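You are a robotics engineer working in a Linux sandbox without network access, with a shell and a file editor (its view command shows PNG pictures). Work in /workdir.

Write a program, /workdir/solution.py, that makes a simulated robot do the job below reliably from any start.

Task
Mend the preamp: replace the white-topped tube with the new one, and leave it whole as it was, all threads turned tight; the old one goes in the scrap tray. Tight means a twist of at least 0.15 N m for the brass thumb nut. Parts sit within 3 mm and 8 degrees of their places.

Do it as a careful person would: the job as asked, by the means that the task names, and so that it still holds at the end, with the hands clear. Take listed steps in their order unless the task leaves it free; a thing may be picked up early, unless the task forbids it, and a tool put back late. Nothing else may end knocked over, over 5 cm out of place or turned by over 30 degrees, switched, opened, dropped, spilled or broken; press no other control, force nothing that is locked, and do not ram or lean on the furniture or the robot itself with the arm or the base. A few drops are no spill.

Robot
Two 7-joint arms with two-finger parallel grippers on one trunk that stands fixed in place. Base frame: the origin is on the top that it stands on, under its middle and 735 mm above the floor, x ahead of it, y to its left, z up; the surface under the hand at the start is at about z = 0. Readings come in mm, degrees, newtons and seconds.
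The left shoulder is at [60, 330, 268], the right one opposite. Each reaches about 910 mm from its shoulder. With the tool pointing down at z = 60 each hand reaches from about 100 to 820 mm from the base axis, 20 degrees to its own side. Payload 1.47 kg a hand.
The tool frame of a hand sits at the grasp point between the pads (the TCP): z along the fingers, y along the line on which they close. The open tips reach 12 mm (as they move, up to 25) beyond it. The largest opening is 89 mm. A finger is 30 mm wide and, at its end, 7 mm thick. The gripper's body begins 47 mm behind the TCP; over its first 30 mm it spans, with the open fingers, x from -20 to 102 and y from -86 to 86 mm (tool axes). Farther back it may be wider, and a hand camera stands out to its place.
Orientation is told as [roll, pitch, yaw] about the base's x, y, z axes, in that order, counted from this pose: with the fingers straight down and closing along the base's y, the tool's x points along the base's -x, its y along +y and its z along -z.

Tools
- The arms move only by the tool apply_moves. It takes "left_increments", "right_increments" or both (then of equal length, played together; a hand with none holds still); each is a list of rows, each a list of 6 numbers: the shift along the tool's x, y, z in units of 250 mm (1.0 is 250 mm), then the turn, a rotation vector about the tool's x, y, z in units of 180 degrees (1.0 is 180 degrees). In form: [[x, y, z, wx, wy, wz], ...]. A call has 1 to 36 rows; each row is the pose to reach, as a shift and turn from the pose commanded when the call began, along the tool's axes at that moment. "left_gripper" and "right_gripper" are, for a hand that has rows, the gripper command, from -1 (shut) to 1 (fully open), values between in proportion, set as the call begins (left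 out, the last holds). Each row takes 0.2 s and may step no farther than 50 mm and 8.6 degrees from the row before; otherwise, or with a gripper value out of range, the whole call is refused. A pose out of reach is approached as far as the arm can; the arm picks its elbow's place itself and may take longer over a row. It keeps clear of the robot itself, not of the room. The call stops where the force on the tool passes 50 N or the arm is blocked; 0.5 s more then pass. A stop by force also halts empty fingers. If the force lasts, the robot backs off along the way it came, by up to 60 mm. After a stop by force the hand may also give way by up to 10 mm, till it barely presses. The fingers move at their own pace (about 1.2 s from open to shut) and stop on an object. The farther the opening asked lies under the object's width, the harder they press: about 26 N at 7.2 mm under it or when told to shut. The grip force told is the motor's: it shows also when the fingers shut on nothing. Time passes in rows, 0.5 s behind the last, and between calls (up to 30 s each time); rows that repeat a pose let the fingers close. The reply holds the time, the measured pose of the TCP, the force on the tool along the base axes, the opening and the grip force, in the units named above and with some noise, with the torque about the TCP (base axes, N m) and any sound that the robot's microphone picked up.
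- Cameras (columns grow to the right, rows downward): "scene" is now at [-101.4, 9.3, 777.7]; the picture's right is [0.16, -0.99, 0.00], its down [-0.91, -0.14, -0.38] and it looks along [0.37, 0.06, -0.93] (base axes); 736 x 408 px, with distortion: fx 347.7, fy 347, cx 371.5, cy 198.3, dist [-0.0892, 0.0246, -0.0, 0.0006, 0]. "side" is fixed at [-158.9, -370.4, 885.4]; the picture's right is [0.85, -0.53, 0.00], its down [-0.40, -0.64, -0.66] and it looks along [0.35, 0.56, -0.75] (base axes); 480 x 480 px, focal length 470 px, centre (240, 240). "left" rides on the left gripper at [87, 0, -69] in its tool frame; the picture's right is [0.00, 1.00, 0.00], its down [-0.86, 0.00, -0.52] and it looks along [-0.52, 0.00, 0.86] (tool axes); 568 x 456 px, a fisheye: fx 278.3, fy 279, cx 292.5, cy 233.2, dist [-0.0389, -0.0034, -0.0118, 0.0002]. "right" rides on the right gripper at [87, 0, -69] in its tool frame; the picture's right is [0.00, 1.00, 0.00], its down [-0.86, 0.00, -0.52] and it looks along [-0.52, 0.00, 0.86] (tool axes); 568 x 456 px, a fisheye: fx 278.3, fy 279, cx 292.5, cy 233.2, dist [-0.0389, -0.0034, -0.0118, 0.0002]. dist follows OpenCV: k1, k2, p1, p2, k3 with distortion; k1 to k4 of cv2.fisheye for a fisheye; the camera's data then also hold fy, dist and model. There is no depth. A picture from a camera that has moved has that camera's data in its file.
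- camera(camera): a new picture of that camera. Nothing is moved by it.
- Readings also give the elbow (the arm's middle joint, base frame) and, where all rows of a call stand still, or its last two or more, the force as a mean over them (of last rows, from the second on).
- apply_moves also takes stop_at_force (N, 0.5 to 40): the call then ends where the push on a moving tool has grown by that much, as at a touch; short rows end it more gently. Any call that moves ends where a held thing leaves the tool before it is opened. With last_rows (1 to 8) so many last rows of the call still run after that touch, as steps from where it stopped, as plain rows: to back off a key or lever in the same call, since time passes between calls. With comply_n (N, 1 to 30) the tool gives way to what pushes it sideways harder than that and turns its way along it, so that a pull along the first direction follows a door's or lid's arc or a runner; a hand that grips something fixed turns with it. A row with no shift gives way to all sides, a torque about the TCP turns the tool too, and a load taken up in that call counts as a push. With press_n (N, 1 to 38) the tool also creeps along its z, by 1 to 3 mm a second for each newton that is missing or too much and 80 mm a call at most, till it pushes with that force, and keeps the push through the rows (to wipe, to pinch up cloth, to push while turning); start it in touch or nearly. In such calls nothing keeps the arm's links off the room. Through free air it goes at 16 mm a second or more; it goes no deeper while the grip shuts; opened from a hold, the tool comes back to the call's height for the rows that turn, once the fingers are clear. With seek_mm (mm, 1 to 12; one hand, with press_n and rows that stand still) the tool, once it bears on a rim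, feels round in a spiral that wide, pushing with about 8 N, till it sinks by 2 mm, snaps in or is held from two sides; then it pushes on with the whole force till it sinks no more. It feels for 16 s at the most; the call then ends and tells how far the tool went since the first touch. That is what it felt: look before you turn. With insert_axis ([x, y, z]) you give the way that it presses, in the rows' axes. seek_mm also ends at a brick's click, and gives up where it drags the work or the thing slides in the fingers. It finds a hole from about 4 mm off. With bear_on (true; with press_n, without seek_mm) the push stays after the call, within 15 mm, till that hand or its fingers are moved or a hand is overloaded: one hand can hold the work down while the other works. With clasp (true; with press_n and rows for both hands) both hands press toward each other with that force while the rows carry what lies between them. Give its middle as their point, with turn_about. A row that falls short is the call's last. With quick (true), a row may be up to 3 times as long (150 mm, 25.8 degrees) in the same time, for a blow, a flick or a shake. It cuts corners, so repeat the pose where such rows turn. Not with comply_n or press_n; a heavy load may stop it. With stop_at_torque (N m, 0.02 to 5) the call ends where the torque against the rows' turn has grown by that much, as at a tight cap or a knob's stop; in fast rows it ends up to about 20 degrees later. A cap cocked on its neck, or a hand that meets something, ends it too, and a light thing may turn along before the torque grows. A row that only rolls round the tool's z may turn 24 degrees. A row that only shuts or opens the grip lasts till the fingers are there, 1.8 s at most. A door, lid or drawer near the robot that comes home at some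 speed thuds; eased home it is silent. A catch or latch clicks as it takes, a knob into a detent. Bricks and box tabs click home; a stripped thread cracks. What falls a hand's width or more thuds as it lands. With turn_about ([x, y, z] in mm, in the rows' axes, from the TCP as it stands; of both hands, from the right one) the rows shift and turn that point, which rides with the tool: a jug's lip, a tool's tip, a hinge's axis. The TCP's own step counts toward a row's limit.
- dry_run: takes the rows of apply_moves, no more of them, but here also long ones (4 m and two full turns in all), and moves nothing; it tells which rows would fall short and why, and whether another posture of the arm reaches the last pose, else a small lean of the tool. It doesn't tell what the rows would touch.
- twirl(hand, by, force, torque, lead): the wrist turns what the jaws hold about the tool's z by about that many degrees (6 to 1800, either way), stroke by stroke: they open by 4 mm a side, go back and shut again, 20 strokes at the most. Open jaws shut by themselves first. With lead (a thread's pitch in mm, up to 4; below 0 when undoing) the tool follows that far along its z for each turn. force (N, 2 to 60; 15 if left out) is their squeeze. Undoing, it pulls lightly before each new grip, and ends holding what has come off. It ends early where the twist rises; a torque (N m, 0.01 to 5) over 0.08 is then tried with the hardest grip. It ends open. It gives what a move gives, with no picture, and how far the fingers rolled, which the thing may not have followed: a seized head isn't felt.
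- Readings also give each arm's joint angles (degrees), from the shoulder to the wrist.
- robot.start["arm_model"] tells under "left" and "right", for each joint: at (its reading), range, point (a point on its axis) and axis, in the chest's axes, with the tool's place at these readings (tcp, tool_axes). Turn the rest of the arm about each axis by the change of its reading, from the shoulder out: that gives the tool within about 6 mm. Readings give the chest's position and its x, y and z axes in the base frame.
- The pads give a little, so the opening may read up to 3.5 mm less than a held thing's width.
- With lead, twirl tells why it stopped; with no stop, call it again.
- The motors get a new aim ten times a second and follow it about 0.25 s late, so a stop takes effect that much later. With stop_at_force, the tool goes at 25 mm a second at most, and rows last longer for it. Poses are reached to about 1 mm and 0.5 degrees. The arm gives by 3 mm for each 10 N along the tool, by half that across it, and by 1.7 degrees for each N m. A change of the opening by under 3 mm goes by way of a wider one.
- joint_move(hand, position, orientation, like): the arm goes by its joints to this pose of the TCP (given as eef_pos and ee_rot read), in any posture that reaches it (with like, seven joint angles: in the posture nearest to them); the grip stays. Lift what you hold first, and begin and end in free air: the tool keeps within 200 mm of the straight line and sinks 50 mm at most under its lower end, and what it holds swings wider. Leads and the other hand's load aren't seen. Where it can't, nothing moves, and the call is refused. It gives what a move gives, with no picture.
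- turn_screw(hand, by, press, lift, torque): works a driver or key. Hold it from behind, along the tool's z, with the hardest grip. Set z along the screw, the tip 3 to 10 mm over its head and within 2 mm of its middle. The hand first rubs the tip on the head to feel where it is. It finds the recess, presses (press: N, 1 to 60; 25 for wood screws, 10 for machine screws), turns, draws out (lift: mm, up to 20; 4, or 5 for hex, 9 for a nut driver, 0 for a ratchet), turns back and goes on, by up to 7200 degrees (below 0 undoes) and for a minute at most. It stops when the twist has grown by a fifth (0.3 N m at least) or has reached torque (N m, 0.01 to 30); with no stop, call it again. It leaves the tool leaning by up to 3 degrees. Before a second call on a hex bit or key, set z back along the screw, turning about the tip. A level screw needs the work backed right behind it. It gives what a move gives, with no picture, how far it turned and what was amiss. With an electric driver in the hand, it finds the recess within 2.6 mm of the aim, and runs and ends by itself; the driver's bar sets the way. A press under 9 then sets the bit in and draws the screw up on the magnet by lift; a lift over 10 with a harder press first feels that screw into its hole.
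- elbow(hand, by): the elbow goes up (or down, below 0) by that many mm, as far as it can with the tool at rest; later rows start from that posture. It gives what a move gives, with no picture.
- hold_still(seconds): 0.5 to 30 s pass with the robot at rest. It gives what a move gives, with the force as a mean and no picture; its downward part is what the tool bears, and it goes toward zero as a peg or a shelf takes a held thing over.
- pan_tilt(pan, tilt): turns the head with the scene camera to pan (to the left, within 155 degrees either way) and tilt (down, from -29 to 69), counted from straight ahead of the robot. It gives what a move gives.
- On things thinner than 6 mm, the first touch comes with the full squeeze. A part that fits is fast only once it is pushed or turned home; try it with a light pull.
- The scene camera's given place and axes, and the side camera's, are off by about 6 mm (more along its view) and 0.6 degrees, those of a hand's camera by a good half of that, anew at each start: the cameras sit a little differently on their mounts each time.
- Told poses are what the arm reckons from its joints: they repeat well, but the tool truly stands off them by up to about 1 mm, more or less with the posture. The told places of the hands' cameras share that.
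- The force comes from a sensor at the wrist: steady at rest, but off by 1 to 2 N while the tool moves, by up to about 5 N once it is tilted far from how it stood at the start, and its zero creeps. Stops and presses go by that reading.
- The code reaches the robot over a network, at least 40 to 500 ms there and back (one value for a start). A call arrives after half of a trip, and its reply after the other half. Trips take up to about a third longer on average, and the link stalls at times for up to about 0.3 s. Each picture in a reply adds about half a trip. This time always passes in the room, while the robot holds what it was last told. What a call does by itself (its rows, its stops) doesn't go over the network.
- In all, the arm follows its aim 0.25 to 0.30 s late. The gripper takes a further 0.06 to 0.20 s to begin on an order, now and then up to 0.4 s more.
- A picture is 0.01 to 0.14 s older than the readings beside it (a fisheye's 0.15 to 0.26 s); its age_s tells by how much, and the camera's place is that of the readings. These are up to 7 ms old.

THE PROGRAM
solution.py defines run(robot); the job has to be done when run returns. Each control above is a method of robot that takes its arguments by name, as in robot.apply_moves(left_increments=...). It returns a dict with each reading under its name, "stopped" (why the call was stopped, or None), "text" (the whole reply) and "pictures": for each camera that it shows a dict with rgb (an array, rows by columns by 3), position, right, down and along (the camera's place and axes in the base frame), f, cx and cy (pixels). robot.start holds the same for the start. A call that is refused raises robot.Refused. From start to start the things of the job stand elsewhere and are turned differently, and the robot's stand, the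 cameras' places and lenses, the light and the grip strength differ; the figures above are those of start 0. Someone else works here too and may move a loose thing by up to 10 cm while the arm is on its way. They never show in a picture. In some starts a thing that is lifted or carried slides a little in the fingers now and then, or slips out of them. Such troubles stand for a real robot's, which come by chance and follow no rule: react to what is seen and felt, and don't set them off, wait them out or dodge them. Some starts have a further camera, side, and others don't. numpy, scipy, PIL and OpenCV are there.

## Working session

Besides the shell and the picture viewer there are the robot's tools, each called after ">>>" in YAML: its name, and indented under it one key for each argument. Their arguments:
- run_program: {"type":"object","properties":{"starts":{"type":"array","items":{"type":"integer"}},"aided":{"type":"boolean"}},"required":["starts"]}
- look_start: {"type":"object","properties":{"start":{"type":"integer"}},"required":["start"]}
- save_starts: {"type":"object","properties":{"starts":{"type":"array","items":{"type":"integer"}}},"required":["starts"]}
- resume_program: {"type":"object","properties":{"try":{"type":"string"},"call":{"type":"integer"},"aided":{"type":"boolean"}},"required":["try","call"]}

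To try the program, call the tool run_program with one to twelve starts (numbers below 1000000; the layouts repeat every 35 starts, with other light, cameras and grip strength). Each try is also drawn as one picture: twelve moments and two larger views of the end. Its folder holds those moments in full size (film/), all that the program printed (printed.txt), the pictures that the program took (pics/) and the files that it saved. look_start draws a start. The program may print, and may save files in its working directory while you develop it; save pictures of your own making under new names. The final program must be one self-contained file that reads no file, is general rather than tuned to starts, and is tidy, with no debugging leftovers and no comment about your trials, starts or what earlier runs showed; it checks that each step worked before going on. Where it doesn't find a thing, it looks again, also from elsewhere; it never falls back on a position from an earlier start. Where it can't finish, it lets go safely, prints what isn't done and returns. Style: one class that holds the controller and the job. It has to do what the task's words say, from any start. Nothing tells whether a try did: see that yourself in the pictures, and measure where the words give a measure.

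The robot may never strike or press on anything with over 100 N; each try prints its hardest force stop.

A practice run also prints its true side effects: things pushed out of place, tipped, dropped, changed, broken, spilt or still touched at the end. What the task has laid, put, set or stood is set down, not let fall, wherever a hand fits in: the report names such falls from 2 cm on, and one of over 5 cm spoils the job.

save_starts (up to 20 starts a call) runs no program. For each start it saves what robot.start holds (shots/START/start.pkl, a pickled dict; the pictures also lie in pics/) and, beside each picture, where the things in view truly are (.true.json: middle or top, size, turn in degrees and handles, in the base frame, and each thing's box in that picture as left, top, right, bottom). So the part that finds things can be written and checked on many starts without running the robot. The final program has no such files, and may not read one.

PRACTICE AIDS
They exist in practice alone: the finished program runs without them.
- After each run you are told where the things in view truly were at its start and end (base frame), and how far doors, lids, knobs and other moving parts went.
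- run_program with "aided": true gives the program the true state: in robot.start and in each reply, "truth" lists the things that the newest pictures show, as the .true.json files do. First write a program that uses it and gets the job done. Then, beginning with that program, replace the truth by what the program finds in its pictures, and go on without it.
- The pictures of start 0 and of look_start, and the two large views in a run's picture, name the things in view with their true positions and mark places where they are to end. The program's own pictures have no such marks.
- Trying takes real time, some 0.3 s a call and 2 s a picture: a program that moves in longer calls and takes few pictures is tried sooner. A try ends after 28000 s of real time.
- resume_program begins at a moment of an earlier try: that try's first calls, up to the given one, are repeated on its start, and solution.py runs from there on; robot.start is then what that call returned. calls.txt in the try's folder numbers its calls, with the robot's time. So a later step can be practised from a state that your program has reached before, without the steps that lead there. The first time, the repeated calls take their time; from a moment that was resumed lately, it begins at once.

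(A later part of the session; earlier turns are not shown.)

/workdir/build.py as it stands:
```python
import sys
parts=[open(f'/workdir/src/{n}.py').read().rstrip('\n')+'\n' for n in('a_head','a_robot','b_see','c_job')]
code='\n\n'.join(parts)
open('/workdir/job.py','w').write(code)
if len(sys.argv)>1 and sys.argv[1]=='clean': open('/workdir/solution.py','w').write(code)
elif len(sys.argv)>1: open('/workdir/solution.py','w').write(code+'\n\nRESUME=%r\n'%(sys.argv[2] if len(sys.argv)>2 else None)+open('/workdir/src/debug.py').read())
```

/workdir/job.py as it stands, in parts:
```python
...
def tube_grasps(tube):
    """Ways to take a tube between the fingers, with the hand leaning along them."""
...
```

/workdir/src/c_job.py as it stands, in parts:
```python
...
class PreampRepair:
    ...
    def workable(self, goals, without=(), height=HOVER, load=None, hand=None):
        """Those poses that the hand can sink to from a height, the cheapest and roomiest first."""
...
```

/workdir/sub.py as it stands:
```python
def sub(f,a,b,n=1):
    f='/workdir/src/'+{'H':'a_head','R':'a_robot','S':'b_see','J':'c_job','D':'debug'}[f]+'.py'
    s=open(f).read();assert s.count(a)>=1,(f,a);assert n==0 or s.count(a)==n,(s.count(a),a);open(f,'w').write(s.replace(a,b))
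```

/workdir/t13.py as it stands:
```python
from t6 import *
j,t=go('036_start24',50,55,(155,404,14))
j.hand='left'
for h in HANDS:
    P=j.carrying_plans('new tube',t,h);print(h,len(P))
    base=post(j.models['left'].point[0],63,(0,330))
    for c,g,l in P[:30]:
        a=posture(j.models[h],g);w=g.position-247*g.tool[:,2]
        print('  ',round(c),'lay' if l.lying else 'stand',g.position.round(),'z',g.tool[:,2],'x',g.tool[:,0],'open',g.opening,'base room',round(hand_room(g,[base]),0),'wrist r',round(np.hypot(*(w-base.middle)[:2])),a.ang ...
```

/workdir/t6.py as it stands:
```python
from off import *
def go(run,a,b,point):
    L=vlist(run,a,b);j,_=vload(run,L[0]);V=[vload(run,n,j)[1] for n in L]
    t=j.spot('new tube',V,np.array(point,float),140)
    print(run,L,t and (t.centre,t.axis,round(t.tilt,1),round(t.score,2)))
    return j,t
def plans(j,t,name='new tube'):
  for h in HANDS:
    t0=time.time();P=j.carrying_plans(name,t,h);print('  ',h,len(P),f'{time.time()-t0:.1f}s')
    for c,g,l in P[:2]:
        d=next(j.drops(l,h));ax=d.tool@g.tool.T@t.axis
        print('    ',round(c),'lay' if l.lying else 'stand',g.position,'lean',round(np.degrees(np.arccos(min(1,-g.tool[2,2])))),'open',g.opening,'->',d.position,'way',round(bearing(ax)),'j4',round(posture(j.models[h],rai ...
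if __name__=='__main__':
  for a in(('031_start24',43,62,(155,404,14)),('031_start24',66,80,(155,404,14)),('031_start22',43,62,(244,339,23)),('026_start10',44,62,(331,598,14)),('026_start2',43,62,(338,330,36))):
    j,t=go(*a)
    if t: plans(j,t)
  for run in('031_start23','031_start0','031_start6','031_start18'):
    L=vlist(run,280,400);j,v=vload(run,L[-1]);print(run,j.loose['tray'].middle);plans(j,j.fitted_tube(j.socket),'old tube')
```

```bash
cd /workdir && python3 - <<'E'
from sub import sub
sub('R','for flip in (0, 180) for along in (48, 36, 20)','for flip in (0, 180) for along in (48, 36, 28, 20)')
sub('J','''            kinds[tuple(np.round(tube.axis @ grasp.tool, 1)[::2])].append(grasp)
''','''            kinds[(grasp.along, *np.round(tube.axis @ grasp.tool, 1)[::2])].append(grasp)
''')
sub('J','''                for grasp in islice(self.workable(grasps, [name], hand=hand), 2):
''','''                for grasp in islice(self.workable(grasps, [name], hand=hand), 1 if tube.tilt else 3):
''')
sub('J','plans[hand][:30]','plans[hand][:40]')
sub('R','''    """Ways to take a tube between the fingers, with the hand leaning along them."""''','''    """Ways to take a tube between the fingers, sorted into kinds by how it would sit in the hand."""''')
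sub('R','''    grasps = []
    for yaw, along, opening, cost in choices:''','''    kinds = defaultdict(list)
    for yaw, along, opening, cost in choices:''')
sub('R','''            if tube.tilt <= 65:
                grasps.append(grasp)''','''            grasps = kinds[(along, *np.round(tube.axis @ tool, 1)[::2])]
            if tube.tilt <= 65:
                grasps.append(grasp)''')
sub('R','''grasp.cost + extra))
    return grasps''','''grasp.cost + extra))
    return list(kinds.values())''')
sub('J','''        plans, kinds = [], defaultdict(list)
        for grasp in tube_grasps(tube):
            kinds[(grasp.along, *np.round(tube.axis @ grasp.tool, 1)[::2])].append(grasp)
''','''        plans, kinds = [], tube_grasps(tube)
''')
sub('J','for grasps in kinds.values():','for grasps in kinds:')
E
python3 build.py; sed -i "s/go('036_start24',50,55/go('036_start24',91,97/" t13.py; time python3 t13.py | head -24; time python3 t6.py
```

```text
036_start24 [93, 97] (array([154.48, 403.6 ,  14.39]), array([-0.85,  0.52, -0.03]), np.float64(91.7), np.float64(0.34))
right 17
   61 lay [168. 397.  33.] z [-0.47  0.17 -0.87] x [-0.82  0.29  0.5 ] open 46 base room 14.0 wrist r 226 [ 73.  76.   0.  32.  32.  73. -98.]
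   62 lay [161. 401.  33.] z [-0.47  0.17 -0.87] x [-0.82  0.29  0.5 ] open 46 base room 9.0 wrist r 219 [ 73.  79.   0.  28.  31.  74. -96.]
   64 lay [174. 392.  40.] z [-0.43  0.26 -0.87] x [-0.74  0.45  0.5 ] open 54 base room 12.0 wrist r 219 [ 73.  62.   0.  57.  35.  57. -94.]
   66 lay [172. 393.  39.] z [-0.22  0.14 -0.97] x [ 0.82 -0.5  -0.26] open 42 base room 2.0 wrist r 169 [ 77.  66.   0.  47.  16.  63. 102.]
   66 lay [160. 400.  33.] z [-0.43  0.26 -0.87] x [-0.74  0.45  0.5 ] open 42 base room 2.0 wrist r 206 [ 75.  64.   0.  55.  35.  57. -92.]
   67 lay [167. 396.  40.] z [-0.43  0.26 -0.87] x [-0.74  0.45  0.5 ] open 54 base room 6.0 wrist r 213 [ 74.  63.   0.  56.  35.  57. -93.]
   69 lay [175. 393.  40.] z [-0.47  0.17 -0.87] x [-0.82  0.29  0.5 ] open 46 base room 16.0 wrist r 232 [ 72.  74.   0.  36.  32.  72. -99.]
   73 lay [172. 393.  39.] z [-0.22  0.14 -0.97] x [-0.82  0.5   0.26] open 42 base room 1.0 wrist r 169 [ 77.  66.   0.  47.  16.  63. -78.]
   73 lay [167. 396.  40.] z [-0.43  0.26 -0.87] x [ 0.74 -0.45 -0.5 ] open 54 base room 6.0 wrist r 213 [74. 63.  0. 56. 35. 57. 87.]
   75 lay [175. 393.  40.] z [-0.47  0.17 -0.87] x [ 0.82 -0.29 -0.5 ] open 46 base room 27.0 wrist r 232 [72. 74.  0. 36. 32. 72. 81.]
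   77 lay [152. 405.  32.] z [-0.6   0.37 -0.71] x [-0.6   0.37  0.71] open 42 base room 5.0 wrist r 242 [  72.   66.    0.   57.   54.   59. -106.]
   79 lay [161. 401.  33.] z [-0.47  0.17 -0.87] x [ 0.82 -0.29 -0.5 ] open 46 base room 16.0 wrist r 219 [73. 79.  0. 28. 31. 74. 84.]
   82 lay [163. 400.  32.] z [-0.67  0.24 -0.71] x [-0.67  0.24  0.71] open 46 base room 20.0 wrist r 268 [  66.   84.   16.   25.   30.   76. -101.]
   83 lay [160. 400.  33.] z [-0.43  0.26 -0.87] x [ 0.74 -0.45 -0.5 ] open 42 base room 2.0 wrist r 206 [75. 64.  0. 55. 35. 57. 88.]
   85 lay [170. 396.  32.] z [-0.67  0.24 -0.71] x [-0.67  0.24  0.71] open 46 base room 23.0 wrist r 275 [  66.   83.   14.   25.   32.   77. -102.]
   85 lay [168. 397.  33.] z [-0.47  0.17 -0.87] x [ 0.82 -0.29 -0.5 ] open 46 base room 23.0 wrist r 226 [73. 76.  0. 32. 32. 73. 82.]
   92 lay [177. 392.  39.] z [-0.67  0.24 -0.71] x [-0.67  0.24  0.71] open 46 base room 27.0 wrist r 282 [  68.   81.    0.   28.   46.   79. -105.]
left 13
   54 lay [168. 397.  33.] z [-0.47  0.17 -0.87] x [-0.82  0.29  0.5 ] open 46 base room 14.0 wrist r 226 [-10. -21.  -0. 176. -18.  53. 165.]
   56 lay [161. 401.  33.] z [-0.47  0.17 -0.87] x [-0.82  0.29  0.5 ] open 46 base room 9.0 wrist r 219 [-12. -23.  -0. 177. -19.  53. 164.]
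   56 lay [174. 392.  40.] z [-0.43  0.26 -0.87] x [-0.74  0.45  0.5 ] open 54 base room 12.0 wrist r 219 [ -3. -25.  -0. 177. -20.  55. 161.]
   60 lay [160. 400.  33.] z [-0.43  0.26 -0.87] x [-0.74  0.45  0.5 ] open 42 base room 2.0 wrist r 206 [ -6. -26.  -0. 180. -23.  53. 160.]
031_start24 [51] (array([156.8 , 406.5 ,  19.48]), array([-0.81,  0.56,  0.15]), np.float64(81.4), np.float64(0.28))
   right 17 2.8s
     57 lay [173.53 395.79  40.77] lean 15 open 46 -> [295.75  18.95  48.25] way -137 j4 25
     59 lay [163.16 403.64  37.8 ] lean 30 open 46 -> [256.55   0.96  43.04] way -152 j4 32
   left 8 1.6s
     53 lay [169.68 399.16  36.61] lean 30 open 46 -> [292.1   16.61  43.27] way -137 j4 172
     54 lay [163.16 403.64  37.8 ] lean 30 open 46 -> [286.27  11.15  43.04] way -137 j4 173
031_start24 [75] (array([152.1 , 411.1 ,  22.93]), array([-0.44,  0.74,  0.5 ]), np.float64(59.8), np.float64(0.25))
   right 0 0.3s
   left 2 0.4s
     52 lay [145.38 424.98  38.86] lean 30 open 46 -> [273.27 -10.26  35.58] way -115 j4 173
     59 lay [150.64 416.04  32.82] lean 30 open 46 -> [278.27   0.64  35.58] way -115 j4 175
031_start22 [51, 55, 60] (array([243.38, 340.18,  23.39]), array([-0.75, -0.66, -0.03]), np.float64(91.7), np.float64(0.41))
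   right 2 1.7s
     73 lay [256.16 351.38  50.2 ] lean 0 open 54 -> [292.91  22.53  50.51] way -125 j4 41
     77 lay [250.14 346.11  49.96] lean 0 open 42 -> [288.33  15.98  50.27] way -125 j4 47
   left 11 1.9s
     75 lay [252.48 348.16  53.  ] lean 15 open 54 -> [290.11  18.53  53.31] way -125 j4 167
     75 lay [252.48 348.16  53.  ] lean 15 open 54 -> [290.11  18.53  53.31] way -125 j4 167
026_start10 [48, 52, 57, 61] (array([331.72, 597.3 ,  14.39]), array([ 0.87, -0.49, -0.03]), np.float64(91.7), np.float64(0.48))
   right 0 2.2s
   left 48 3.4s
     43 lay [323.87 601.7   28.96] lean 0 open 54 -> [289.04  64.52  38.34] way -125 j4 146
     44 lay [316.89 605.6   29.2 ] lean 0 open 54 -> [293.63  71.07  38.57] way -125 j4 146
026_start2 [52, 56, 61] (array([337.4 , 329.35,  36.92]), array([ 0.27, -0.71,  0.65]), np.float64(49.3), np.float64(0.42))
   right 7 2.3s
     66 lay [334.99 335.73  43.05] lean 0 open 42 -> [252.93  30.    38.83] way -155 j4 25
     66 lay [334.99 335.73  43.05] lean 0 open 46 -> [252.2   31.1   38.78] way -146 j4 25
   left 23 1.4s
     52 lay [331.74 344.31  37.42] lean 15 open 42 -> [289.25  17.83  39.1 ] way -125 j4 168
     52 lay [331.74 344.31  37.42] lean 15 open 42 -> [289.25  17.83  39.1 ] way -125 j4 168
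031_start23 [ 217.4  -279.91   14.  ]
   right 6 2.1s
     8 stand [195.15 128.   104.59] lean 15 open 45 -> [ 218.2  -276.91   68.59] way 155 j4 104
     8 stand [195.95 127.89 104.59] lean 15 open 45 -> [ 218.2  -276.91   68.59] way -95 j4 103
   left 9 0.7s
     0 stand [195.15 124.89 105.  ] lean 0 open 45 -> [ 217.4  -279.91   69.  ] way 0 j4 163
     0 stand [195.15 124.89 105.  ] lean 0 open 45 -> [ 217.4  -279.91   69.  ] way 0 j4 163
031_start0 [ 229.7  -216.45   14.  ]
   right 9 0.7s
     0 stand [194.5  121.84 105.  ] lean 0 open 45 -> [ 229.7  -216.45   69.  ] way 0 j4 122
     0 stand [194.5  121.84 105.  ] lean 0 open 45 -> [ 229.7  -216.45   69.  ] way 0 j4 122
   left 9 0.7s
     0 stand [194.5  121.84 105.  ] lean 0 open 45 -> [ 229.7  -216.45   69.  ] way 0 j4 162
     0 stand [194.5  121.84 105.  ] lean 0 open 45 -> [ 229.7  -216.45   69.  ] way 0 j4 162
031_start6 [ 219.8 -207.6   14. ]
   right 9 1.1s
     0 stand [194.37 123.17 105.  ] lean 0 open 45 -> [ 219.8 -207.6   69. ] way 0 j4 121
     0 stand [194.37 123.17 105.  ] lean 0 open 45 -> [ 219.8 -207.6   69. ] way 0 j4 121
   left 9 1.0s
     0 stand [194.37 123.17 105.  ] lean 0 open 45 -> [ 219.8 -207.6   69. ] way 0 j4 162
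     0 stand [194.37 123.17 105.  ] lean 0 open 45 -> [ 219.8 -207.6   69. ] way 0 j4 162
031_start18 [ 225.15 -284.83   14.  ]
   right 9 1.9s
     8 stand [193.72 127.45 104.59] lean 15 open 45 -> [ 225.15 -281.72   68.59] way 90 j4 104
     8 stand [194.53 127.34 104.59] lean 15 open 45 -> [ 225.96 -281.83   68.59] way -95 j4 104
   left 9 0.7s
     0 stand [193.72 124.34 105.  ] lean 0 open 45 -> [ 225.15 -284.83   69.  ] way 0 j4 163
     0 stand [193.72 124.34 105.  ] lean 0 open 45 -> [ 225.15 -284.83   69.  ] way 0 j4 163
real	0m7.735s
user	0m7.797s
sys	0m0.084s

real	0m41.798s
user	0m41.863s
sys	0m0.100s
```

```bash
cd /workdir && python3 build.py dev
```

```text
(no output)
```

>>> run_program:
  starts: [24,0,1,14,15,17,20,21,25,26,27,28]
  aided: true

```text
start 24: the program ran to its end; ended at 1279 s after 729 calls; force stops 0; side effects: none; picture: runs/038_start24/film.png
truly, at the start (base frame, mm): tube cage middle [245.0, 200.0, 81.0], turned -90.0 degrees; tube middle [245.0, 226.0, 77.0], turned -90.0 degrees; tube middle [155.0, 404.0, 14.0], turned 51.0 degrees; brass thumb nut middle [245.0, 268.0, 129.0], turned -90.0 degrees; brass thumb nut middle [245.0, 132.0, 129.0], turned -90.0 degrees; white-topped tube middle [245.0, 174.0, 77.0], turned -90.0 degrees; scrap tray top [201.0, -217.0, 4.0], turned -83.0 degrees; teal band t-shirt middle [455.0, 622.0, 36.0], its own corners (two of the hem, then the upper outer ends) [[376.0, 622.0, 2.0], [448.0, 633.0, 2.0], [502.0, 529.0, 1.0], [400.0, 705.0, 1.0]], the middle of its top edge [537.0, 609.0, 5.0], 19% lying open; preamp leaflet middle [520.0, 222.0, 133.0], turned -101.0 degrees; tube preamp middle [269.0, 200.0, 72.0], turned -90.0 degrees; preamp board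 middle [275.0, 200.0, 12.0], turned -90.0 degrees
truly, at the end (base frame, mm): tube cage middle [247.0, 199.0, 81.0], turned -90.0 degrees; tube middle [247.0, 226.0, 77.0], turned -90.0 degrees; tube middle [247.0, 174.0, 77.0], turned -92.0 degrees; brass thumb nut middle [247.0, 268.0, 129.0], turned 132.0 degrees; brass thumb nut middle [247.0, 132.0, 129.0], turned -127.0 degrees; white-topped tube middle [201.0, -209.0, 41.0], turned -90.0 degrees; scrap tray top [201.0, -217.0, 4.0], turned -83.0 degrees; orange band t-shirt middle [445.0, -222.0, 36.0], its own corners (two of the hem, then the upper outer ends) [[524.0, -223.0, 2.0], [452.0, -233.0, 2.0], [398.0, -130.0, 1.0], [500.0, -305.0, 1.0]], the middle of its top edge [363.0, -209.0, 5.0], 19% lying open; preamp leaflet middle [520.0, 222.0, 133.0], turned -101.0 degrees; tube preamp middle [271.0, 200.0, 72.0], turned -90.0 degrees; scrap tray middle [201.0, -217.0, 14.0], turned -83.0 degrees; preamp board middle [276.0, 200.0, 12.0], turned -90.0 degrees
The preamp is mended.

start 0: the program ran to its end; ended at 1562 s after 685 calls; force stops 0; side effects: none; picture: runs/038_start0/film.png
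truly, at the start (base frame, mm): tube cage middle [195.0, 150.0, 81.0], turned -90.0 degrees; tube middle [195.0, 176.0, 77.0], turned -90.0 degrees; tube middle [87.0, 220.0, 37.0], turned 159.0 degrees; brass thumb nut middle [195.0, 218.0, 129.0], turned -90.0 degrees; brass thumb nut middle [195.0, 82.0, 129.0], turned -90.0 degrees; white-topped tube middle [195.0, 124.0, 77.0], turned -90.0 degrees; scrap tray top [229.0, -220.0, 4.0], turned -89.0 degrees; teal band t-shirt middle [405.0, 572.0, 36.0], its own corners (two of the hem, then the upper outer ends) [[326.0, 572.0, 2.0], [398.0, 583.0, 2.0], [452.0, 479.0, 1.0], [350.0, 655.0, 1.0]], the middle of its top edge [487.0, 559.0, 5.0], 19% lying open; preamp leaflet middle [511.0, 132.0, 133.0], turned -94.0 degrees; tube preamp middle [219.0, 150.0, 72.0], turned -90.0 degrees; preamp board middle [225.0, 150.0, 12.0], turned -90.0 degrees
truly, at the end (base frame, mm): tube cage middle [194.0, 147.0, 81.0], turned -90.0 degrees; tube middle [195.0, 174.0, 77.0], turned -90.0 degrees; tube middle [195.0, 122.0, 77.0], turned -91.0 degrees; brass thumb nut middle [195.0, 216.0, 129.0], turned -51.0 degrees; brass thumb nut middle [195.0, 80.0, 129.0], turned 64.0 degrees; white-topped tube middle [230.0, -218.0, 41.0], turned -90.0 degrees; scrap tray top [229.0, -220.0, 4.0], turned -89.0 degrees; preamp leaflet middle [511.0, 132.0, 133.0], turned -94.0 degrees; tube preamp middle [219.0, 148.0, 72.0], turned -90.0 degrees; orange band t-shirt middle [395.0, -272.0, 36.0], its own corners (two of the hem, then the upper outer ends) [[474.0, -273.0, 2.0], [402.0, -283.0, 2.0], [348.0, -180.0, 1.0], [450.0, -355.0, 1.0]], the middle of its top edge [313.0, -259.0, 5.0], 19% lying open; scrap tray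 middle [229.0, -220.0, 14.0], turned -89.0 degrees; preamp board middle [225.0, 149.0, 12.0], turned -90.0 degrees
The preamp is mended.

start 1: the program ran to its end; ended at 1244 s after 697 calls; force stops 0; side effects: none; picture: runs/038_start1/film.png
truly, at the start (base frame, mm): tube cage middle [195.0, 150.0, 81.0], turned -90.0 degrees; tube middle [195.0, 176.0, 77.0], turned -90.0 degrees; tube middle [223.0, 383.0, 46.0], turned 158.0 degrees; brass thumb nut middle [195.0, 218.0, 129.0], turned -90.0 degrees; brass thumb nut middle [195.0, 82.0, 129.0], turned -90.0 degrees; white-topped tube middle [195.0, 124.0, 77.0], turned -90.0 degrees; scrap tray top [229.0, -198.0, 4.0], turned -108.0 degrees; preamp leaflet middle [495.0, 104.0, 133.0], turned -75.0 degrees; teal band t-shirt middle [405.0, 572.0, 36.0], its own corners (two of the hem, then the upper outer ends) [[326.0, 572.0, 2.0], [398.0, 583.0, 2.0], [452.0, 479.0, 1.0], [350.0, 655.0, 1.0]], the middle of its top edge [487.0, 559.0, 5.0], 19% lying open; tube preamp middle [219.0, 150.0, 72.0], turned -90.0 degrees; preamp board middle [225.0, 150.0, 12.0], turned -90.0 degrees; orange band t-shirt middle [395.0, -272.0, 36.0], its own corners (two of the hem, then the upper outer ends) [[474.0, -273.0, 2.0], [402.0, -283.0, 2.0], [348.0, -180.0, 1.0], [450.0, -355.0, 1.0]], the middle of its top edge [313.0, -259.0, 5.0], 19% lying open
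truly, at the end (base frame, mm): tube cage middle [195.0, 152.0, 81.0], turned -90.0 degrees; tube middle [196.0, 177.0, 77.0], turned -90.0 degrees; tube middle [196.0, 125.0, 78.0], turned -90.0 degrees; brass thumb nut middle [196.0, 219.0, 129.0], turned 128.0 degrees; brass thumb nut middle [196.0, 83.0, 129.0], turned -120.0 degrees; white-topped tube middle [230.0, -195.0, 41.0], turned -90.0 degrees; scrap tray top [229.0, -198.0, 4.0], turned -108.0 degrees; preamp leaflet middle [495.0, 104.0, 133.0], turned -75.0 degrees; tube preamp middle [220.0, 151.0, 72.0], turned -90.0 degrees; orange band t-shirt middle [395.0, -272.0, 36.0], its own corners (two of the hem, then the upper outer ends) [[474.0, -273.0, 2.0], [402.0, -283.0, 2.0], [348.0, -180.0, 1.0], [450.0, -355.0, 1.0]], the middle of its top edge [313.0, -259.0, 5.0], 19% lying open; scrap tray middle [229.0, -198.0, 14.0], turned -108.0 degrees; preamp board middle [225.0, 151.0, 12.0], turned -90.0 degrees
The preamp is mended.

start 14: the program ran to its end; ended at 1359 s after 660 calls; force stops 0; side effects: none; picture: runs/038_start14/film.png
truly, at the start (base frame, mm): tube cage middle [245.0, 200.0, 81.0], turned -90.0 degrees; tube middle [245.0, 226.0, 77.0], turned -90.0 degrees; tube middle [308.0, 421.0, 46.0], turned 90.0 degrees; brass thumb nut middle [245.0, 268.0, 129.0], turned -90.0 degrees; brass thumb nut middle [245.0, 132.0, 129.0], turned -90.0 degrees; white-topped tube middle [245.0, 174.0, 77.0], turned -90.0 degrees; scrap tray top [252.0, -216.0, 4.0], turned -84.0 degrees; preamp leaflet middle [523.0, 228.0, 133.0], turned -103.0 degrees; teal band t-shirt middle [455.0, 622.0, 36.0], its own corners (two of the hem, then the upper outer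 ends) [[376.0, 622.0, 2.0], [448.0, 633.0, 2.0], [502.0, 529.0, 1.0], [400.0, 705.0, 1.0]], the middle of its top edge [537.0, 609.0, 5.0], 19% lying open; tube preamp middle [269.0, 200.0, 72.0], turned -90.0 degrees; preamp board middle [275.0, 200.0, 12.0], turned -90.0 degrees; orange band t-shirt middle [445.0, -222.0, 36.0], its own corners (two of the hem, then the upper outer ends) [[524.0, -223.0, 2.0], [452.0, -233.0, 2.0], [398.0, -130.0, 1.0], [500.0, -305.0, 1.0]], the middle of its top edge [363.0, -209.0, 5.0], 19% lying open; scrap tray middle [252.0, -216.0, 14.0], turned -84.0 degrees
truly, at the end (base frame, mm): tube cage middle [242.0, 198.0, 81.0], turned -89.0 degrees; tube middle [242.0, 224.0, 77.0], turned -89.0 degrees; tube middle [243.0, 172.0, 77.0], turned -88.0 degrees; brass thumb nut middle [242.0, 266.0, 129.0], turned 125.0 degrees; brass thumb nut middle [243.0, 130.0, 129.0], turned -125.0 degrees; white-topped tube middle [253.0, -210.0, 41.0], turned -90.0 degrees; scrap tray top [252.0, -216.0, 4.0], turned -84.0 degrees; orange band t-shirt middle [445.0, -222.0, 36.0], its own corners (two of the hem, then the upper outer ends) [[524.0, -223.0, 2.0], [452.0, -233.0, 2.0], [398.0, -130.0, 1.0], [500.0, -305.0, 1.0]], the middle of its top edge [363.0, -209.0, 5.0], 19% lying open; preamp leaflet middle [523.0, 228.0, 133.0], turned -103.0 degrees; tube preamp middle [267.0, 199.0, 72.0], turned -89.0 degrees; scrap tray middle [252.0, -216.0, 14.0], turned -84.0 degrees; preamp board middle [275.0, 200.0, 12.0], turned -90.0 degrees
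The preamp is mended.

start 15: the program ran to its end; ended at 1247 s after 666 calls; force stops 0; side effects: none; picture: runs/038_start15/film.png
truly, at the start (base frame, mm): tube cage middle [245.0, 200.0, 81.0], turned -90.0 degrees; tube middle [245.0, 226.0, 77.0], turned -90.0 degrees; tube middle [246.0, 472.0, 37.0], turned -96.0 degrees; brass thumb nut middle [245.0, 268.0, 129.0], turned -90.0 degrees; brass thumb nut middle [245.0, 132.0, 129.0], turned -90.0 degrees; white-topped tube middle [245.0, 174.0, 77.0], turned -90.0 degrees; scrap tray top [215.0, -212.0, 4.0], turned -94.0 degrees; teal band t-shirt middle [455.0, 622.0, 36.0], its own corners (two of the hem, then the upper outer ends) [[376.0, 622.0, 2.0], [448.0, 633.0, 2.0], [502.0, 529.0, 1.0], [400.0, 705.0, 1.0]], the middle of its top edge [537.0, 609.0, 5.0], 19% lying open; preamp leaflet middle [569.0, 107.0, 133.0], turned -90.0 degrees; tube preamp middle [269.0, 200.0, 72.0], turned -90.0 degrees; preamp board middle [275.0, 200.0, 12.0], turned -90.0 degrees
truly, at the end (base frame, mm): tube cage middle [244.0, 199.0, 81.0], turned -90.0 degrees; tube middle [244.0, 226.0, 77.0], turned -90.0 degrees; tube middle [245.0, 174.0, 77.0], turned -93.0 degrees; brass thumb nut middle [245.0, 268.0, 129.0], turned 133.0 degrees; brass thumb nut middle [244.0, 132.0, 129.0], turned -125.0 degrees; white-topped tube middle [216.0, -207.0, 41.0], turned -90.0 degrees; scrap tray top [215.0, -212.0, 4.0], turned -94.0 degrees; preamp leaflet middle [569.0, 107.0, 133.0], turned -90.0 degrees; orange band t-shirt middle [445.0, -222.0, 36.0], its own corners (two of the hem, then the upper outer ends) [[524.0, -223.0, 2.0], [452.0, -233.0, 2.0], [398.0, -130.0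, 1.0], [500.0, -305.0, 1.0]], the middle of its top edge [363.0, -209.0, 5.0], 19% lying open; tube preamp middle [268.0, 200.0, 72.0], turned -90.0 degrees; scrap tray middle [215.0, -212.0, 14.0], turned -94.0 degrees; preamp board middle [275.0, 200.0, 12.0], turned -90.0 degrees
The preamp is mended.

start 17: the program ran to its end; ended at 1239 s after 710 calls; force stops 0; side effects: none; picture: runs/038_start17/film.png
truly, at the start (base frame, mm): tube cage middle [245.0, 200.0, 81.0], turned -90.0 degrees; tube middle [245.0, 226.0, 77.0], turned -90.0 degrees; tube middle [336.0, 345.0, 46.0], turned 129.0 degrees; brass thumb nut middle [245.0, 268.0, 129.0], turned -90.0 degrees; brass thumb nut middle [245.0, 132.0, 129.0], turned -90.0 degrees; white-topped tube middle [245.0, 174.0, 77.0], turned -90.0 degrees; scrap tray top [261.0, -214.0, 4.0], turned -95.0 degrees; preamp leaflet middle [500.0, 97.0, 133.0], turned -92.0 degrees; orange band t-shirt middle [445.0, -222.0, 36.0], its own corners (two of the hem, then the upper outer ends) [[524.0, -223.0, 2.0], [452.0, -233.0, 2.0], [398.0, -130.0, 1.0], [500.0, -305.0, 1.0]], the middle of its top edge [363.0, -209.0, 5.0], 19% lying open; tube preamp middle [269.0, 200.0, 72.0], turned -90.0 degrees; teal band t-shirt middle [455.0, 622.0, 36.0], its own corners (two of the hem, then the upper outer ends) [[376.0, 622.0, 2.0], [448.0, 633.0, 2.0], [502.0, 529.0, 1.0], [400.0, 705.0, 1.0]], the middle of its top edge [537.0, 609.0, 5.0], 19% lying open; preamp board middle [275.0, 200.0, 12.0], turned -90.0 degrees
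truly, at the end (base frame, mm): tube cage middle [245.0, 203.0, 81.0], turned -90.0 degrees; tube middle [244.0, 228.0, 77.0], turned -90.0 degrees; tube middle [243.0, 176.0, 77.0], turned -89.0 degrees; brass thumb nut middle [244.0, 270.0, 129.0], turned 171.0 degrees; brass thumb nut middle [244.0, 134.0, 129.0], turned -127.0 degrees; white-topped tube middle [263.0, -209.0, 41.0], turned -90.0 degrees; scrap tray top [261.0, -214.0, 4.0], turned -95.0 degrees; preamp leaflet middle [500.0, 97.0, 133.0], turned -92.0 degrees; orange band t-shirt middle [445.0, -222.0, 36.0], its own corners (two of the hem, then the upper outer ends) [[524.0, -223.0, 2.0], [452.0, -233.0, 2.0], [398.0, -130.0, 1.0], [500.0, -305.0, 1.0]], the middle of its top edge [363.0, -209.0, 5.0], 19% lying open; scrap tray middle [261.0, -214.0, 14.0], turned -95.0 degrees; tube preamp middle [268.0, 202.0, 72.0], turned -90.0 degrees; preamp board middle [275.0, 201.0, 12.0], turned -90.0 degrees
The preamp is mended.

start 20: the program ran to its end; ended at 1475 s after 667 calls; force stops 0; side effects: none; picture: runs/038_start20/film.png
truly, at the start (base frame, mm): tube cage middle [245.0, 200.0, 81.0], turned -90.0 degrees; tube middle [245.0, 226.0, 77.0], turned -90.0 degrees; tube middle [270.0, 429.0, 46.0], turned -169.0 degrees; brass thumb nut middle [245.0, 268.0, 129.0], turned -90.0 degrees; brass thumb nut middle [245.0, 132.0, 129.0], turned -90.0 degrees; white-topped tube middle [245.0, 174.0, 77.0], turned -90.0 degrees; scrap tray top [255.0, -212.0, 4.0], turned -94.0 degrees; preamp leaflet middle [528.0, 138.0, 133.0], turned -92.0 degrees; teal band t-shirt middle [455.0, 622.0, 36.0], its own corners (two of the hem, then the upper outer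 ends) [[376.0, 622.0, 2.0], [448.0, 633.0, 2.0], [502.0, 529.0, 1.0], [400.0, 705.0, 1.0]], the middle of its top edge [537.0, 609.0, 5.0], 19% lying open; tube preamp middle [269.0, 200.0, 72.0], turned -90.0 degrees; preamp board middle [275.0, 200.0, 12.0], turned -90.0 degrees; orange band t-shirt middle [445.0, -222.0, 36.0], its own corners (two of the hem, then the upper outer ends) [[524.0, -223.0, 2.0], [452.0, -233.0, 2.0], [398.0, -130.0, 1.0], [500.0, -305.0, 1.0]], the middle of its top edge [363.0, -209.0, 5.0], 19% lying open
truly, at the end (base frame, mm): tube cage middle [244.0, 202.0, 81.0], turned -90.0 degrees; tube middle [244.0, 228.0, 77.0], turned -90.0 degrees; tube middle [244.0, 176.0, 77.0], turned -90.0 degrees; brass thumb nut middle [244.0, 270.0, 129.0], turned 177.0 degrees; brass thumb nut middle [244.0, 134.0, 129.0], turned -123.0 degrees; white-topped tube middle [258.0, -205.0, 41.0], turned -90.0 degrees; scrap tray top [255.0, -212.0, 4.0], turned -94.0 degrees; preamp leaflet middle [528.0, 138.0, 133.0], turned -92.0 degrees; orange band t-shirt middle [445.0, -222.0, 36.0], its own corners (two of the hem, then the upper outer ends) [[524.0, -223.0, 2.0], [452.0, -233.0, 2.0], [398.0, -130.0, 1.0], [500.0, -305.0, 1.0]], the middle of its top edge [363.0, -209.0, 5.0], 19% lying open; scrap tray middle [255.0, -212.0, 14.0], turned -94.0 degrees; tube preamp middle [268.0, 202.0, 72.0], turned -90.0 degrees; preamp board middle [275.0, 201.0, 12.0], turned -90.0 degrees
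The preamp is mended.

start 21: the program ran to its end; ended at 1458 s after 704 calls; force stops 0; side effects: none; picture: runs/038_start21/film.png
truly, at the start (base frame, mm): tube cage middle [245.0, 200.0, 81.0], turned -90.0 degrees; tube middle [245.0, 226.0, 77.0], turned -90.0 degrees; tube middle [259.0, 462.0, 37.0], turned 83.0 degrees; brass thumb nut middle [245.0, 268.0, 129.0], turned -90.0 degrees; brass thumb nut middle [245.0, 132.0, 129.0], turned -90.0 degrees; scrap tray top [247.0, -226.0, 4.0], turned -69.0 degrees; preamp leaflet middle [552.0, 108.0, 133.0], turned -103.0 degrees; tube preamp middle [269.0, 200.0, 72.0], turned -90.0 degrees; preamp board middle [275.0, 200.0, 12.0], turned -90.0 degrees; teal band t-shirt middle [455.0, 622.0, 36.0], its own corners (two of the hem, then the upper outer ends) [[376.0, 622.0, 2.0], [448.0, 633.0, 2.0], [502.0, 529.0, 1.0], [400.0, 705.0, 1.0]], the middle of its top edge [537.0, 609.0, 5.0], 19% lying open; orange band t-shirt middle [445.0, -222.0, 36.0], its own corners (two of the hem, then the upper outer ends) [[524.0, -223.0, 2.0], [452.0, -233.0, 2.0], [398.0, -130.0, 1.0], [500.0, -305.0, 1.0]], the middle of its top edge [363.0, -209.0, 5.0], 19% lying open
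truly, at the end (base frame, mm): tube cage middle [248.0, 201.0, 81.0], turned -90.0 degrees; tube middle [248.0, 227.0, 77.0], turned -90.0 degrees; tube middle [249.0, 175.0, 77.0], turned -92.0 degrees; brass thumb nut middle [248.0, 269.0, 129.0], turned -56.0 degrees; brass thumb nut middle [248.0, 133.0, 129.0], turned -126.0 degrees; white-topped tube middle [247.0, -222.0, 41.0], turned -90.0 degrees; scrap tray top [247.0, -226.0, 4.0], turned -69.0 degrees; preamp leaflet middle [552.0, 108.0, 133.0], turned -103.0 degrees; orange band t-shirt middle [445.0, -222.0, 36.0], its own corners (two of the hem, then the upper outer ends) [[524.0, -223.0, 2.0], [452.0, -233.0, 2.0], [398.0, -130.0, 1.0], [500.0, -305.0, 1.0]], the middle of its top edge [363.0, -209.0, 5.0], 19% lying open; tube preamp middle [272.0, 201.0, 72.0], turned -90.0 degrees; scrap tray middle [247.0, -226.0, 14.0], turned -69.0 degrees; preamp board middle [276.0, 200.0, 12.0], turned -90.0 degrees
The preamp is mended.

start 25: the program ran to its end; ended at 1267 s after 652 calls; force stops 0; side effects: none; picture: runs/038_start25/film.png
truly, at the start (base frame, mm): tube cage middle [245.0, 200.0, 81.0], turned -90.0 degrees; tube middle [245.0, 226.0, 77.0], turned -90.0 degrees; tube middle [134.0, 228.0, 37.0], turned 77.0 degrees; brass thumb nut middle [245.0, 268.0, 129.0], turned -90.0 degrees; brass thumb nut middle [245.0, 132.0, 129.0], turned -90.0 degrees; white-topped tube middle [245.0, 174.0, 77.0], turned -90.0 degrees; scrap tray top [245.0, -218.0, 4.0], turned -94.0 degrees; teal band t-shirt middle [455.0, 622.0, 36.0], its own corners (two of the hem, then the upper outer ends) [[376.0, 622.0, 2.0], [448.0, 633.0, 2.0], [502.0, 529.0, 1.0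], [400.0, 705.0, 1.0]], the middle of its top edge [537.0, 609.0, 5.0], 19% lying open; preamp leaflet middle [510.0, 142.0, 133.0], turned -89.0 degrees
truly, at the end (base frame, mm): tube cage middle [243.0, 199.0, 81.0], turned -91.0 degrees; tube middle [243.0, 225.0, 77.0], turned -90.0 degrees; tube middle [243.0, 173.0, 77.0], turned -89.0 degrees; brass thumb nut middle [243.0, 267.0, 129.0], turned 125.0 degrees; brass thumb nut middle [243.0, 131.0, 129.0], turned -128.0 degrees; white-topped tube middle [246.0, -214.0, 41.0], turned -90.0 degrees; scrap tray top [245.0, -218.0, 4.0], turned -94.0 degrees; preamp leaflet middle [510.0, 142.0, 133.0], turned -89.0 degrees; orange band t-shirt middle [445.0, -222.0, 36.0], its own corners (two of the hem, then the upper outer ends) [[524.0, -223.0, 2.0], [452.0, -233.0, 2.0], [398.0, -130.0, 1.0], [500.0, -305.0, 1.0]], the middle of its top edge [363.0, -209.0, 5.0], 19% lying open; tube preamp middle [267.0, 199.0, 72.0], turned -90.0 degrees; scrap tray middle [245.0, -218.0, 14.0], turned -94.0 degrees; preamp board middle [274.0, 200.0, 12.0], turned -90.0 degrees
The preamp is mended.

start 26: the program ran to its end; ended at 1247 s after 684 calls; force stops 0; side effects: none; picture: runs/038_start26/film.png
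truly, at the start (base frame, mm): tube cage middle [245.0, 200.0, 81.0], turned -90.0 degrees; tube middle [245.0, 226.0, 77.0], turned -90.0 degrees; tube middle [272.0, 362.0, 46.0], turned 32.0 degrees; brass thumb nut middle [245.0, 268.0, 129.0], turned -90.0 degrees; brass thumb nut middle [245.0, 132.0, 129.0], turned -90.0 degrees; white-topped tube middle [245.0, 174.0, 77.0], turned -90.0 degrees; scrap tray top [280.0, -194.0, 4.0], turned -105.0 degrees; teal band t-shirt middle [455.0, 622.0, 36.0], its own corners (two of the hem, then the upper outer ends) [[376.0, 622.0, 2.0], [448.0, 633.0, 2.0], [502.0, 529.0, 1.0], [400.0, 705.0, 1.0]], the middle of its top edge [537.0, 609.0, 5.0], 19% lying open; preamp leaflet middle [512.0, 179.0, 133.0], turned -88.0 degrees; tube preamp middle [269.0, 200.0, 72.0], turned -90.0 degrees; preamp board middle [275.0, 200.0, 12.0], turned -90.0 degrees
truly, at the end (base frame, mm): tube cage middle [245.0, 200.0, 81.0], turned -91.0 degrees; tube middle [245.0, 227.0, 77.0], turned -90.0 degrees; tube middle [245.0, 175.0, 78.0], turned -87.0 degrees; brass thumb nut middle [245.0, 269.0, 129.0], turned -101.0 degrees; brass thumb nut middle [245.0, 133.0, 129.0], turned -128.0 degrees; white-topped tube middle [279.0, -192.0, 41.0], turned -94.0 degrees; scrap tray top [280.0, -194.0, 4.0], turned -105.0 degrees; preamp leaflet middle [512.0, 179.0, 133.0], turned -88.0 degrees; orange band t-shirt middle [445.0, -222.0, 36.0], its own corners (two of the hem, then the upper outer ends) [[524.0, -223.0, 2.0], [452.0, -233.0, 2.0], [398.0, -130.0, 1.0], [500.0, -305.0, 1.0]], the middle of its top edge [363.0, -209.0, 5.0], 19% lying open; scrap tray middle [280.0, -194.0, 14.0], turned -105.0 degrees; tube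 preamp middle [269.0, 201.0, 72.0], turned -90.0 degrees; preamp board middle [275.0, 200.0, 12.0], turned -90.0 degrees
The preamp is mended.

start 27: the program ran to its end; ended at 1535 s after 777 calls; force stops 0; side effects: none; picture: runs/038_start27/film.png
truly, at the start (base frame, mm): tube cage middle [245.0, 200.0, 81.0], turned -90.0 degrees; tube middle [245.0, 226.0, 77.0], turned -90.0 degrees; tube middle [283.0, 438.0, 46.0], turned 42.0 degrees; brass thumb nut middle [245.0, 268.0, 129.0], turned -90.0 degrees; brass thumb nut middle [245.0, 132.0, 129.0], turned -90.0 degrees; white-topped tube middle [245.0, 174.0, 77.0], turned -90.0 degrees; scrap tray top [259.0, -215.0, 4.0], turned -78.0 degrees; preamp leaflet middle [494.0, 110.0, 133.0], turned -87.0 degrees; teal band t-shirt middle [455.0, 622.0, 36.0], its own corners (two of the hem, then the upper outer ends) [[376.0, 622.0, 2.0], [448.0, 633.0, 2.0], [502.0, 529.0, 1.0], [400.0, 705.0, 1.0]], the middle of its top edge [537.0, 609.0, 5.0], 19% lying open; tube preamp middle [269.0, 200.0, 72.0], turned -90.0 degrees; preamp board middle [275.0, 200.0, 12.0], turned -90.0 degrees; orange band t-shirt middle [445.0, -222.0, 36.0], its own corners (two of the hem, then the upper outer ends) [[524.0, -223.0, 2.0], [452.0, -233.0, 2.0], [398.0, -130.0, 1.0], [500.0, -305.0, 1.0]], the middle of its top edge [363.0, -209.0, 5.0], 19% lying open
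truly, at the end (base frame, mm): tube cage middle [247.0, 199.0, 81.0], turned -90.0 degrees; tube middle [247.0, 225.0, 77.0], turned -90.0 degrees; tube middle [248.0, 173.0, 77.0], turned -91.0 degrees; brass thumb nut middle [247.0, 267.0, 129.0], turned 131.0 degrees; brass thumb nut middle [247.0, 131.0, 129.0], turned -125.0 degrees; white-topped tube middle [260.0, -210.0, 41.0], turned -90.0 degrees; scrap tray top [259.0, -215.0, 4.0], turned -78.0 degrees; preamp leaflet middle [494.0, 110.0, 133.0], turned -87.0 degrees; orange band t-shirt middle [445.0, -222.0, 36.0], its own corners (two of the hem, then the upper outer ends) [[524.0, -223.0, 2.0], [452.0, -233.0, 2.0], [398.0, -130.0, 1.0], [500.0, -305.0, 1.0]], the middle of its top edge [363.0, -209.0, 5.0], 19% lying open; scrap tray middle [259.0, -215.0, 14.0], turned -78.0 degrees; tube preamp middle [271.0, 199.0, 72.0], turned -90.0 degrees; preamp board middle [276.0, 199.0, 12.0], turned -90.0 degrees
Trying to put the cage back: the cage doesn't go over the tubes and its studs
Trying to set the cage down: the cage didn't meet the ground where it should
Trying to set the cage down: the cage didn't meet the ground where it should
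Trying to set the cage down: the cage didn't meet the ground where it should
Trying to put the cage back: the cage slipped out
The preamp is mended.

start 28: the program ran to its end; ended at 1221 s after 671 calls; force stops 0; side effects: none; picture: runs/038_start28/film.png
truly, at the start (base frame, mm): tube cage middle [245.0, 200.0, 81.0], turned -90.0 degrees; tube middle [245.0, 226.0, 77.0], turned -90.0 degrees; tube middle [267.0, 415.0, 46.0], turned 148.0 degrees; brass thumb nut middle [245.0, 268.0, 129.0], turned -90.0 degrees; brass thumb nut middle [245.0, 132.0, 129.0], turned -90.0 degrees; white-topped tube middle [245.0, 174.0, 77.0], turned -90.0 degrees; scrap tray top [278.0, -228.0, 4.0], turned -98.0 degrees; teal band t-shirt middle [455.0, 622.0, 36.0], its own corners (two of the hem, then the upper outer ends) [[376.0, 622.0, 2.0], [448.0, 633.0, 2.0], [502.0, 529.0, 1.0], [400.0, 705.0, 1.0]], the middle of its top edge [537.0, 609.0, 5.0], 19% lying open; preamp leaflet middle [505.0, 210.0, 133.0], turned -89.0 degrees; tube preamp middle [269.0, 200.0, 72.0], turned -90.0 degrees; preamp board middle [275.0, 200.0, 12.0], turned -90.0 degrees; orange band t-shirt middle [445.0, -222.0, 36.0], its own corners (two of the hem, then the upper outer ends) [[524.0, -223.0, 2.0], [452.0, -233.0, 2.0], [398.0, -130.0, 1.0], [500.0, -305.0, 1.0]], the middle of its top edge [363.0, -209.0, 5.0], 19% lying open; scrap tray middle [278.0, -228.0, 14.0], turned -98.0 degrees
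truly, at the end (base frame, mm): tube cage middle [246.0, 202.0, 81.0], turned -90.0 degrees; tube middle [247.0, 228.0, 77.0], turned -90.0 degrees; tube middle [247.0, 176.0, 77.0], turned -90.0 degrees; brass thumb nut middle [247.0, 270.0, 129.0], turned 14.0 degrees; brass thumb nut middle [246.0, 134.0, 129.0], turned -128.0 degrees; white-topped tube middle [281.0, -222.0, 41.0], turned -90.0 degrees; scrap tray top [278.0, -228.0, 4.0], turned -98.0 degrees; orange band t-shirt middle [445.0, -222.0, 36.0], its own corners (two of the hem, then the upper outer ends) [[524.0, -223.0, 2.0], [452.0, -233.0, 2.0], [398.0, -130.0, 1.0], [500.0, -305.0, 1.0]], the middle of its top edge [363.0, -209.0, 5.0], 19% lying open; preamp leaflet middle [505.0, 210.0, 133.0], turned -89.0 degrees; scrap tray middle [278.0, -228.0, 14.0], turned -98.0 degrees; tube preamp middle [270.0, 202.0, 72.0], turned -90.0 degrees; preamp board middle [276.0, 201.0, 12.0], turned -90.0 degrees
The preamp is mended.
```

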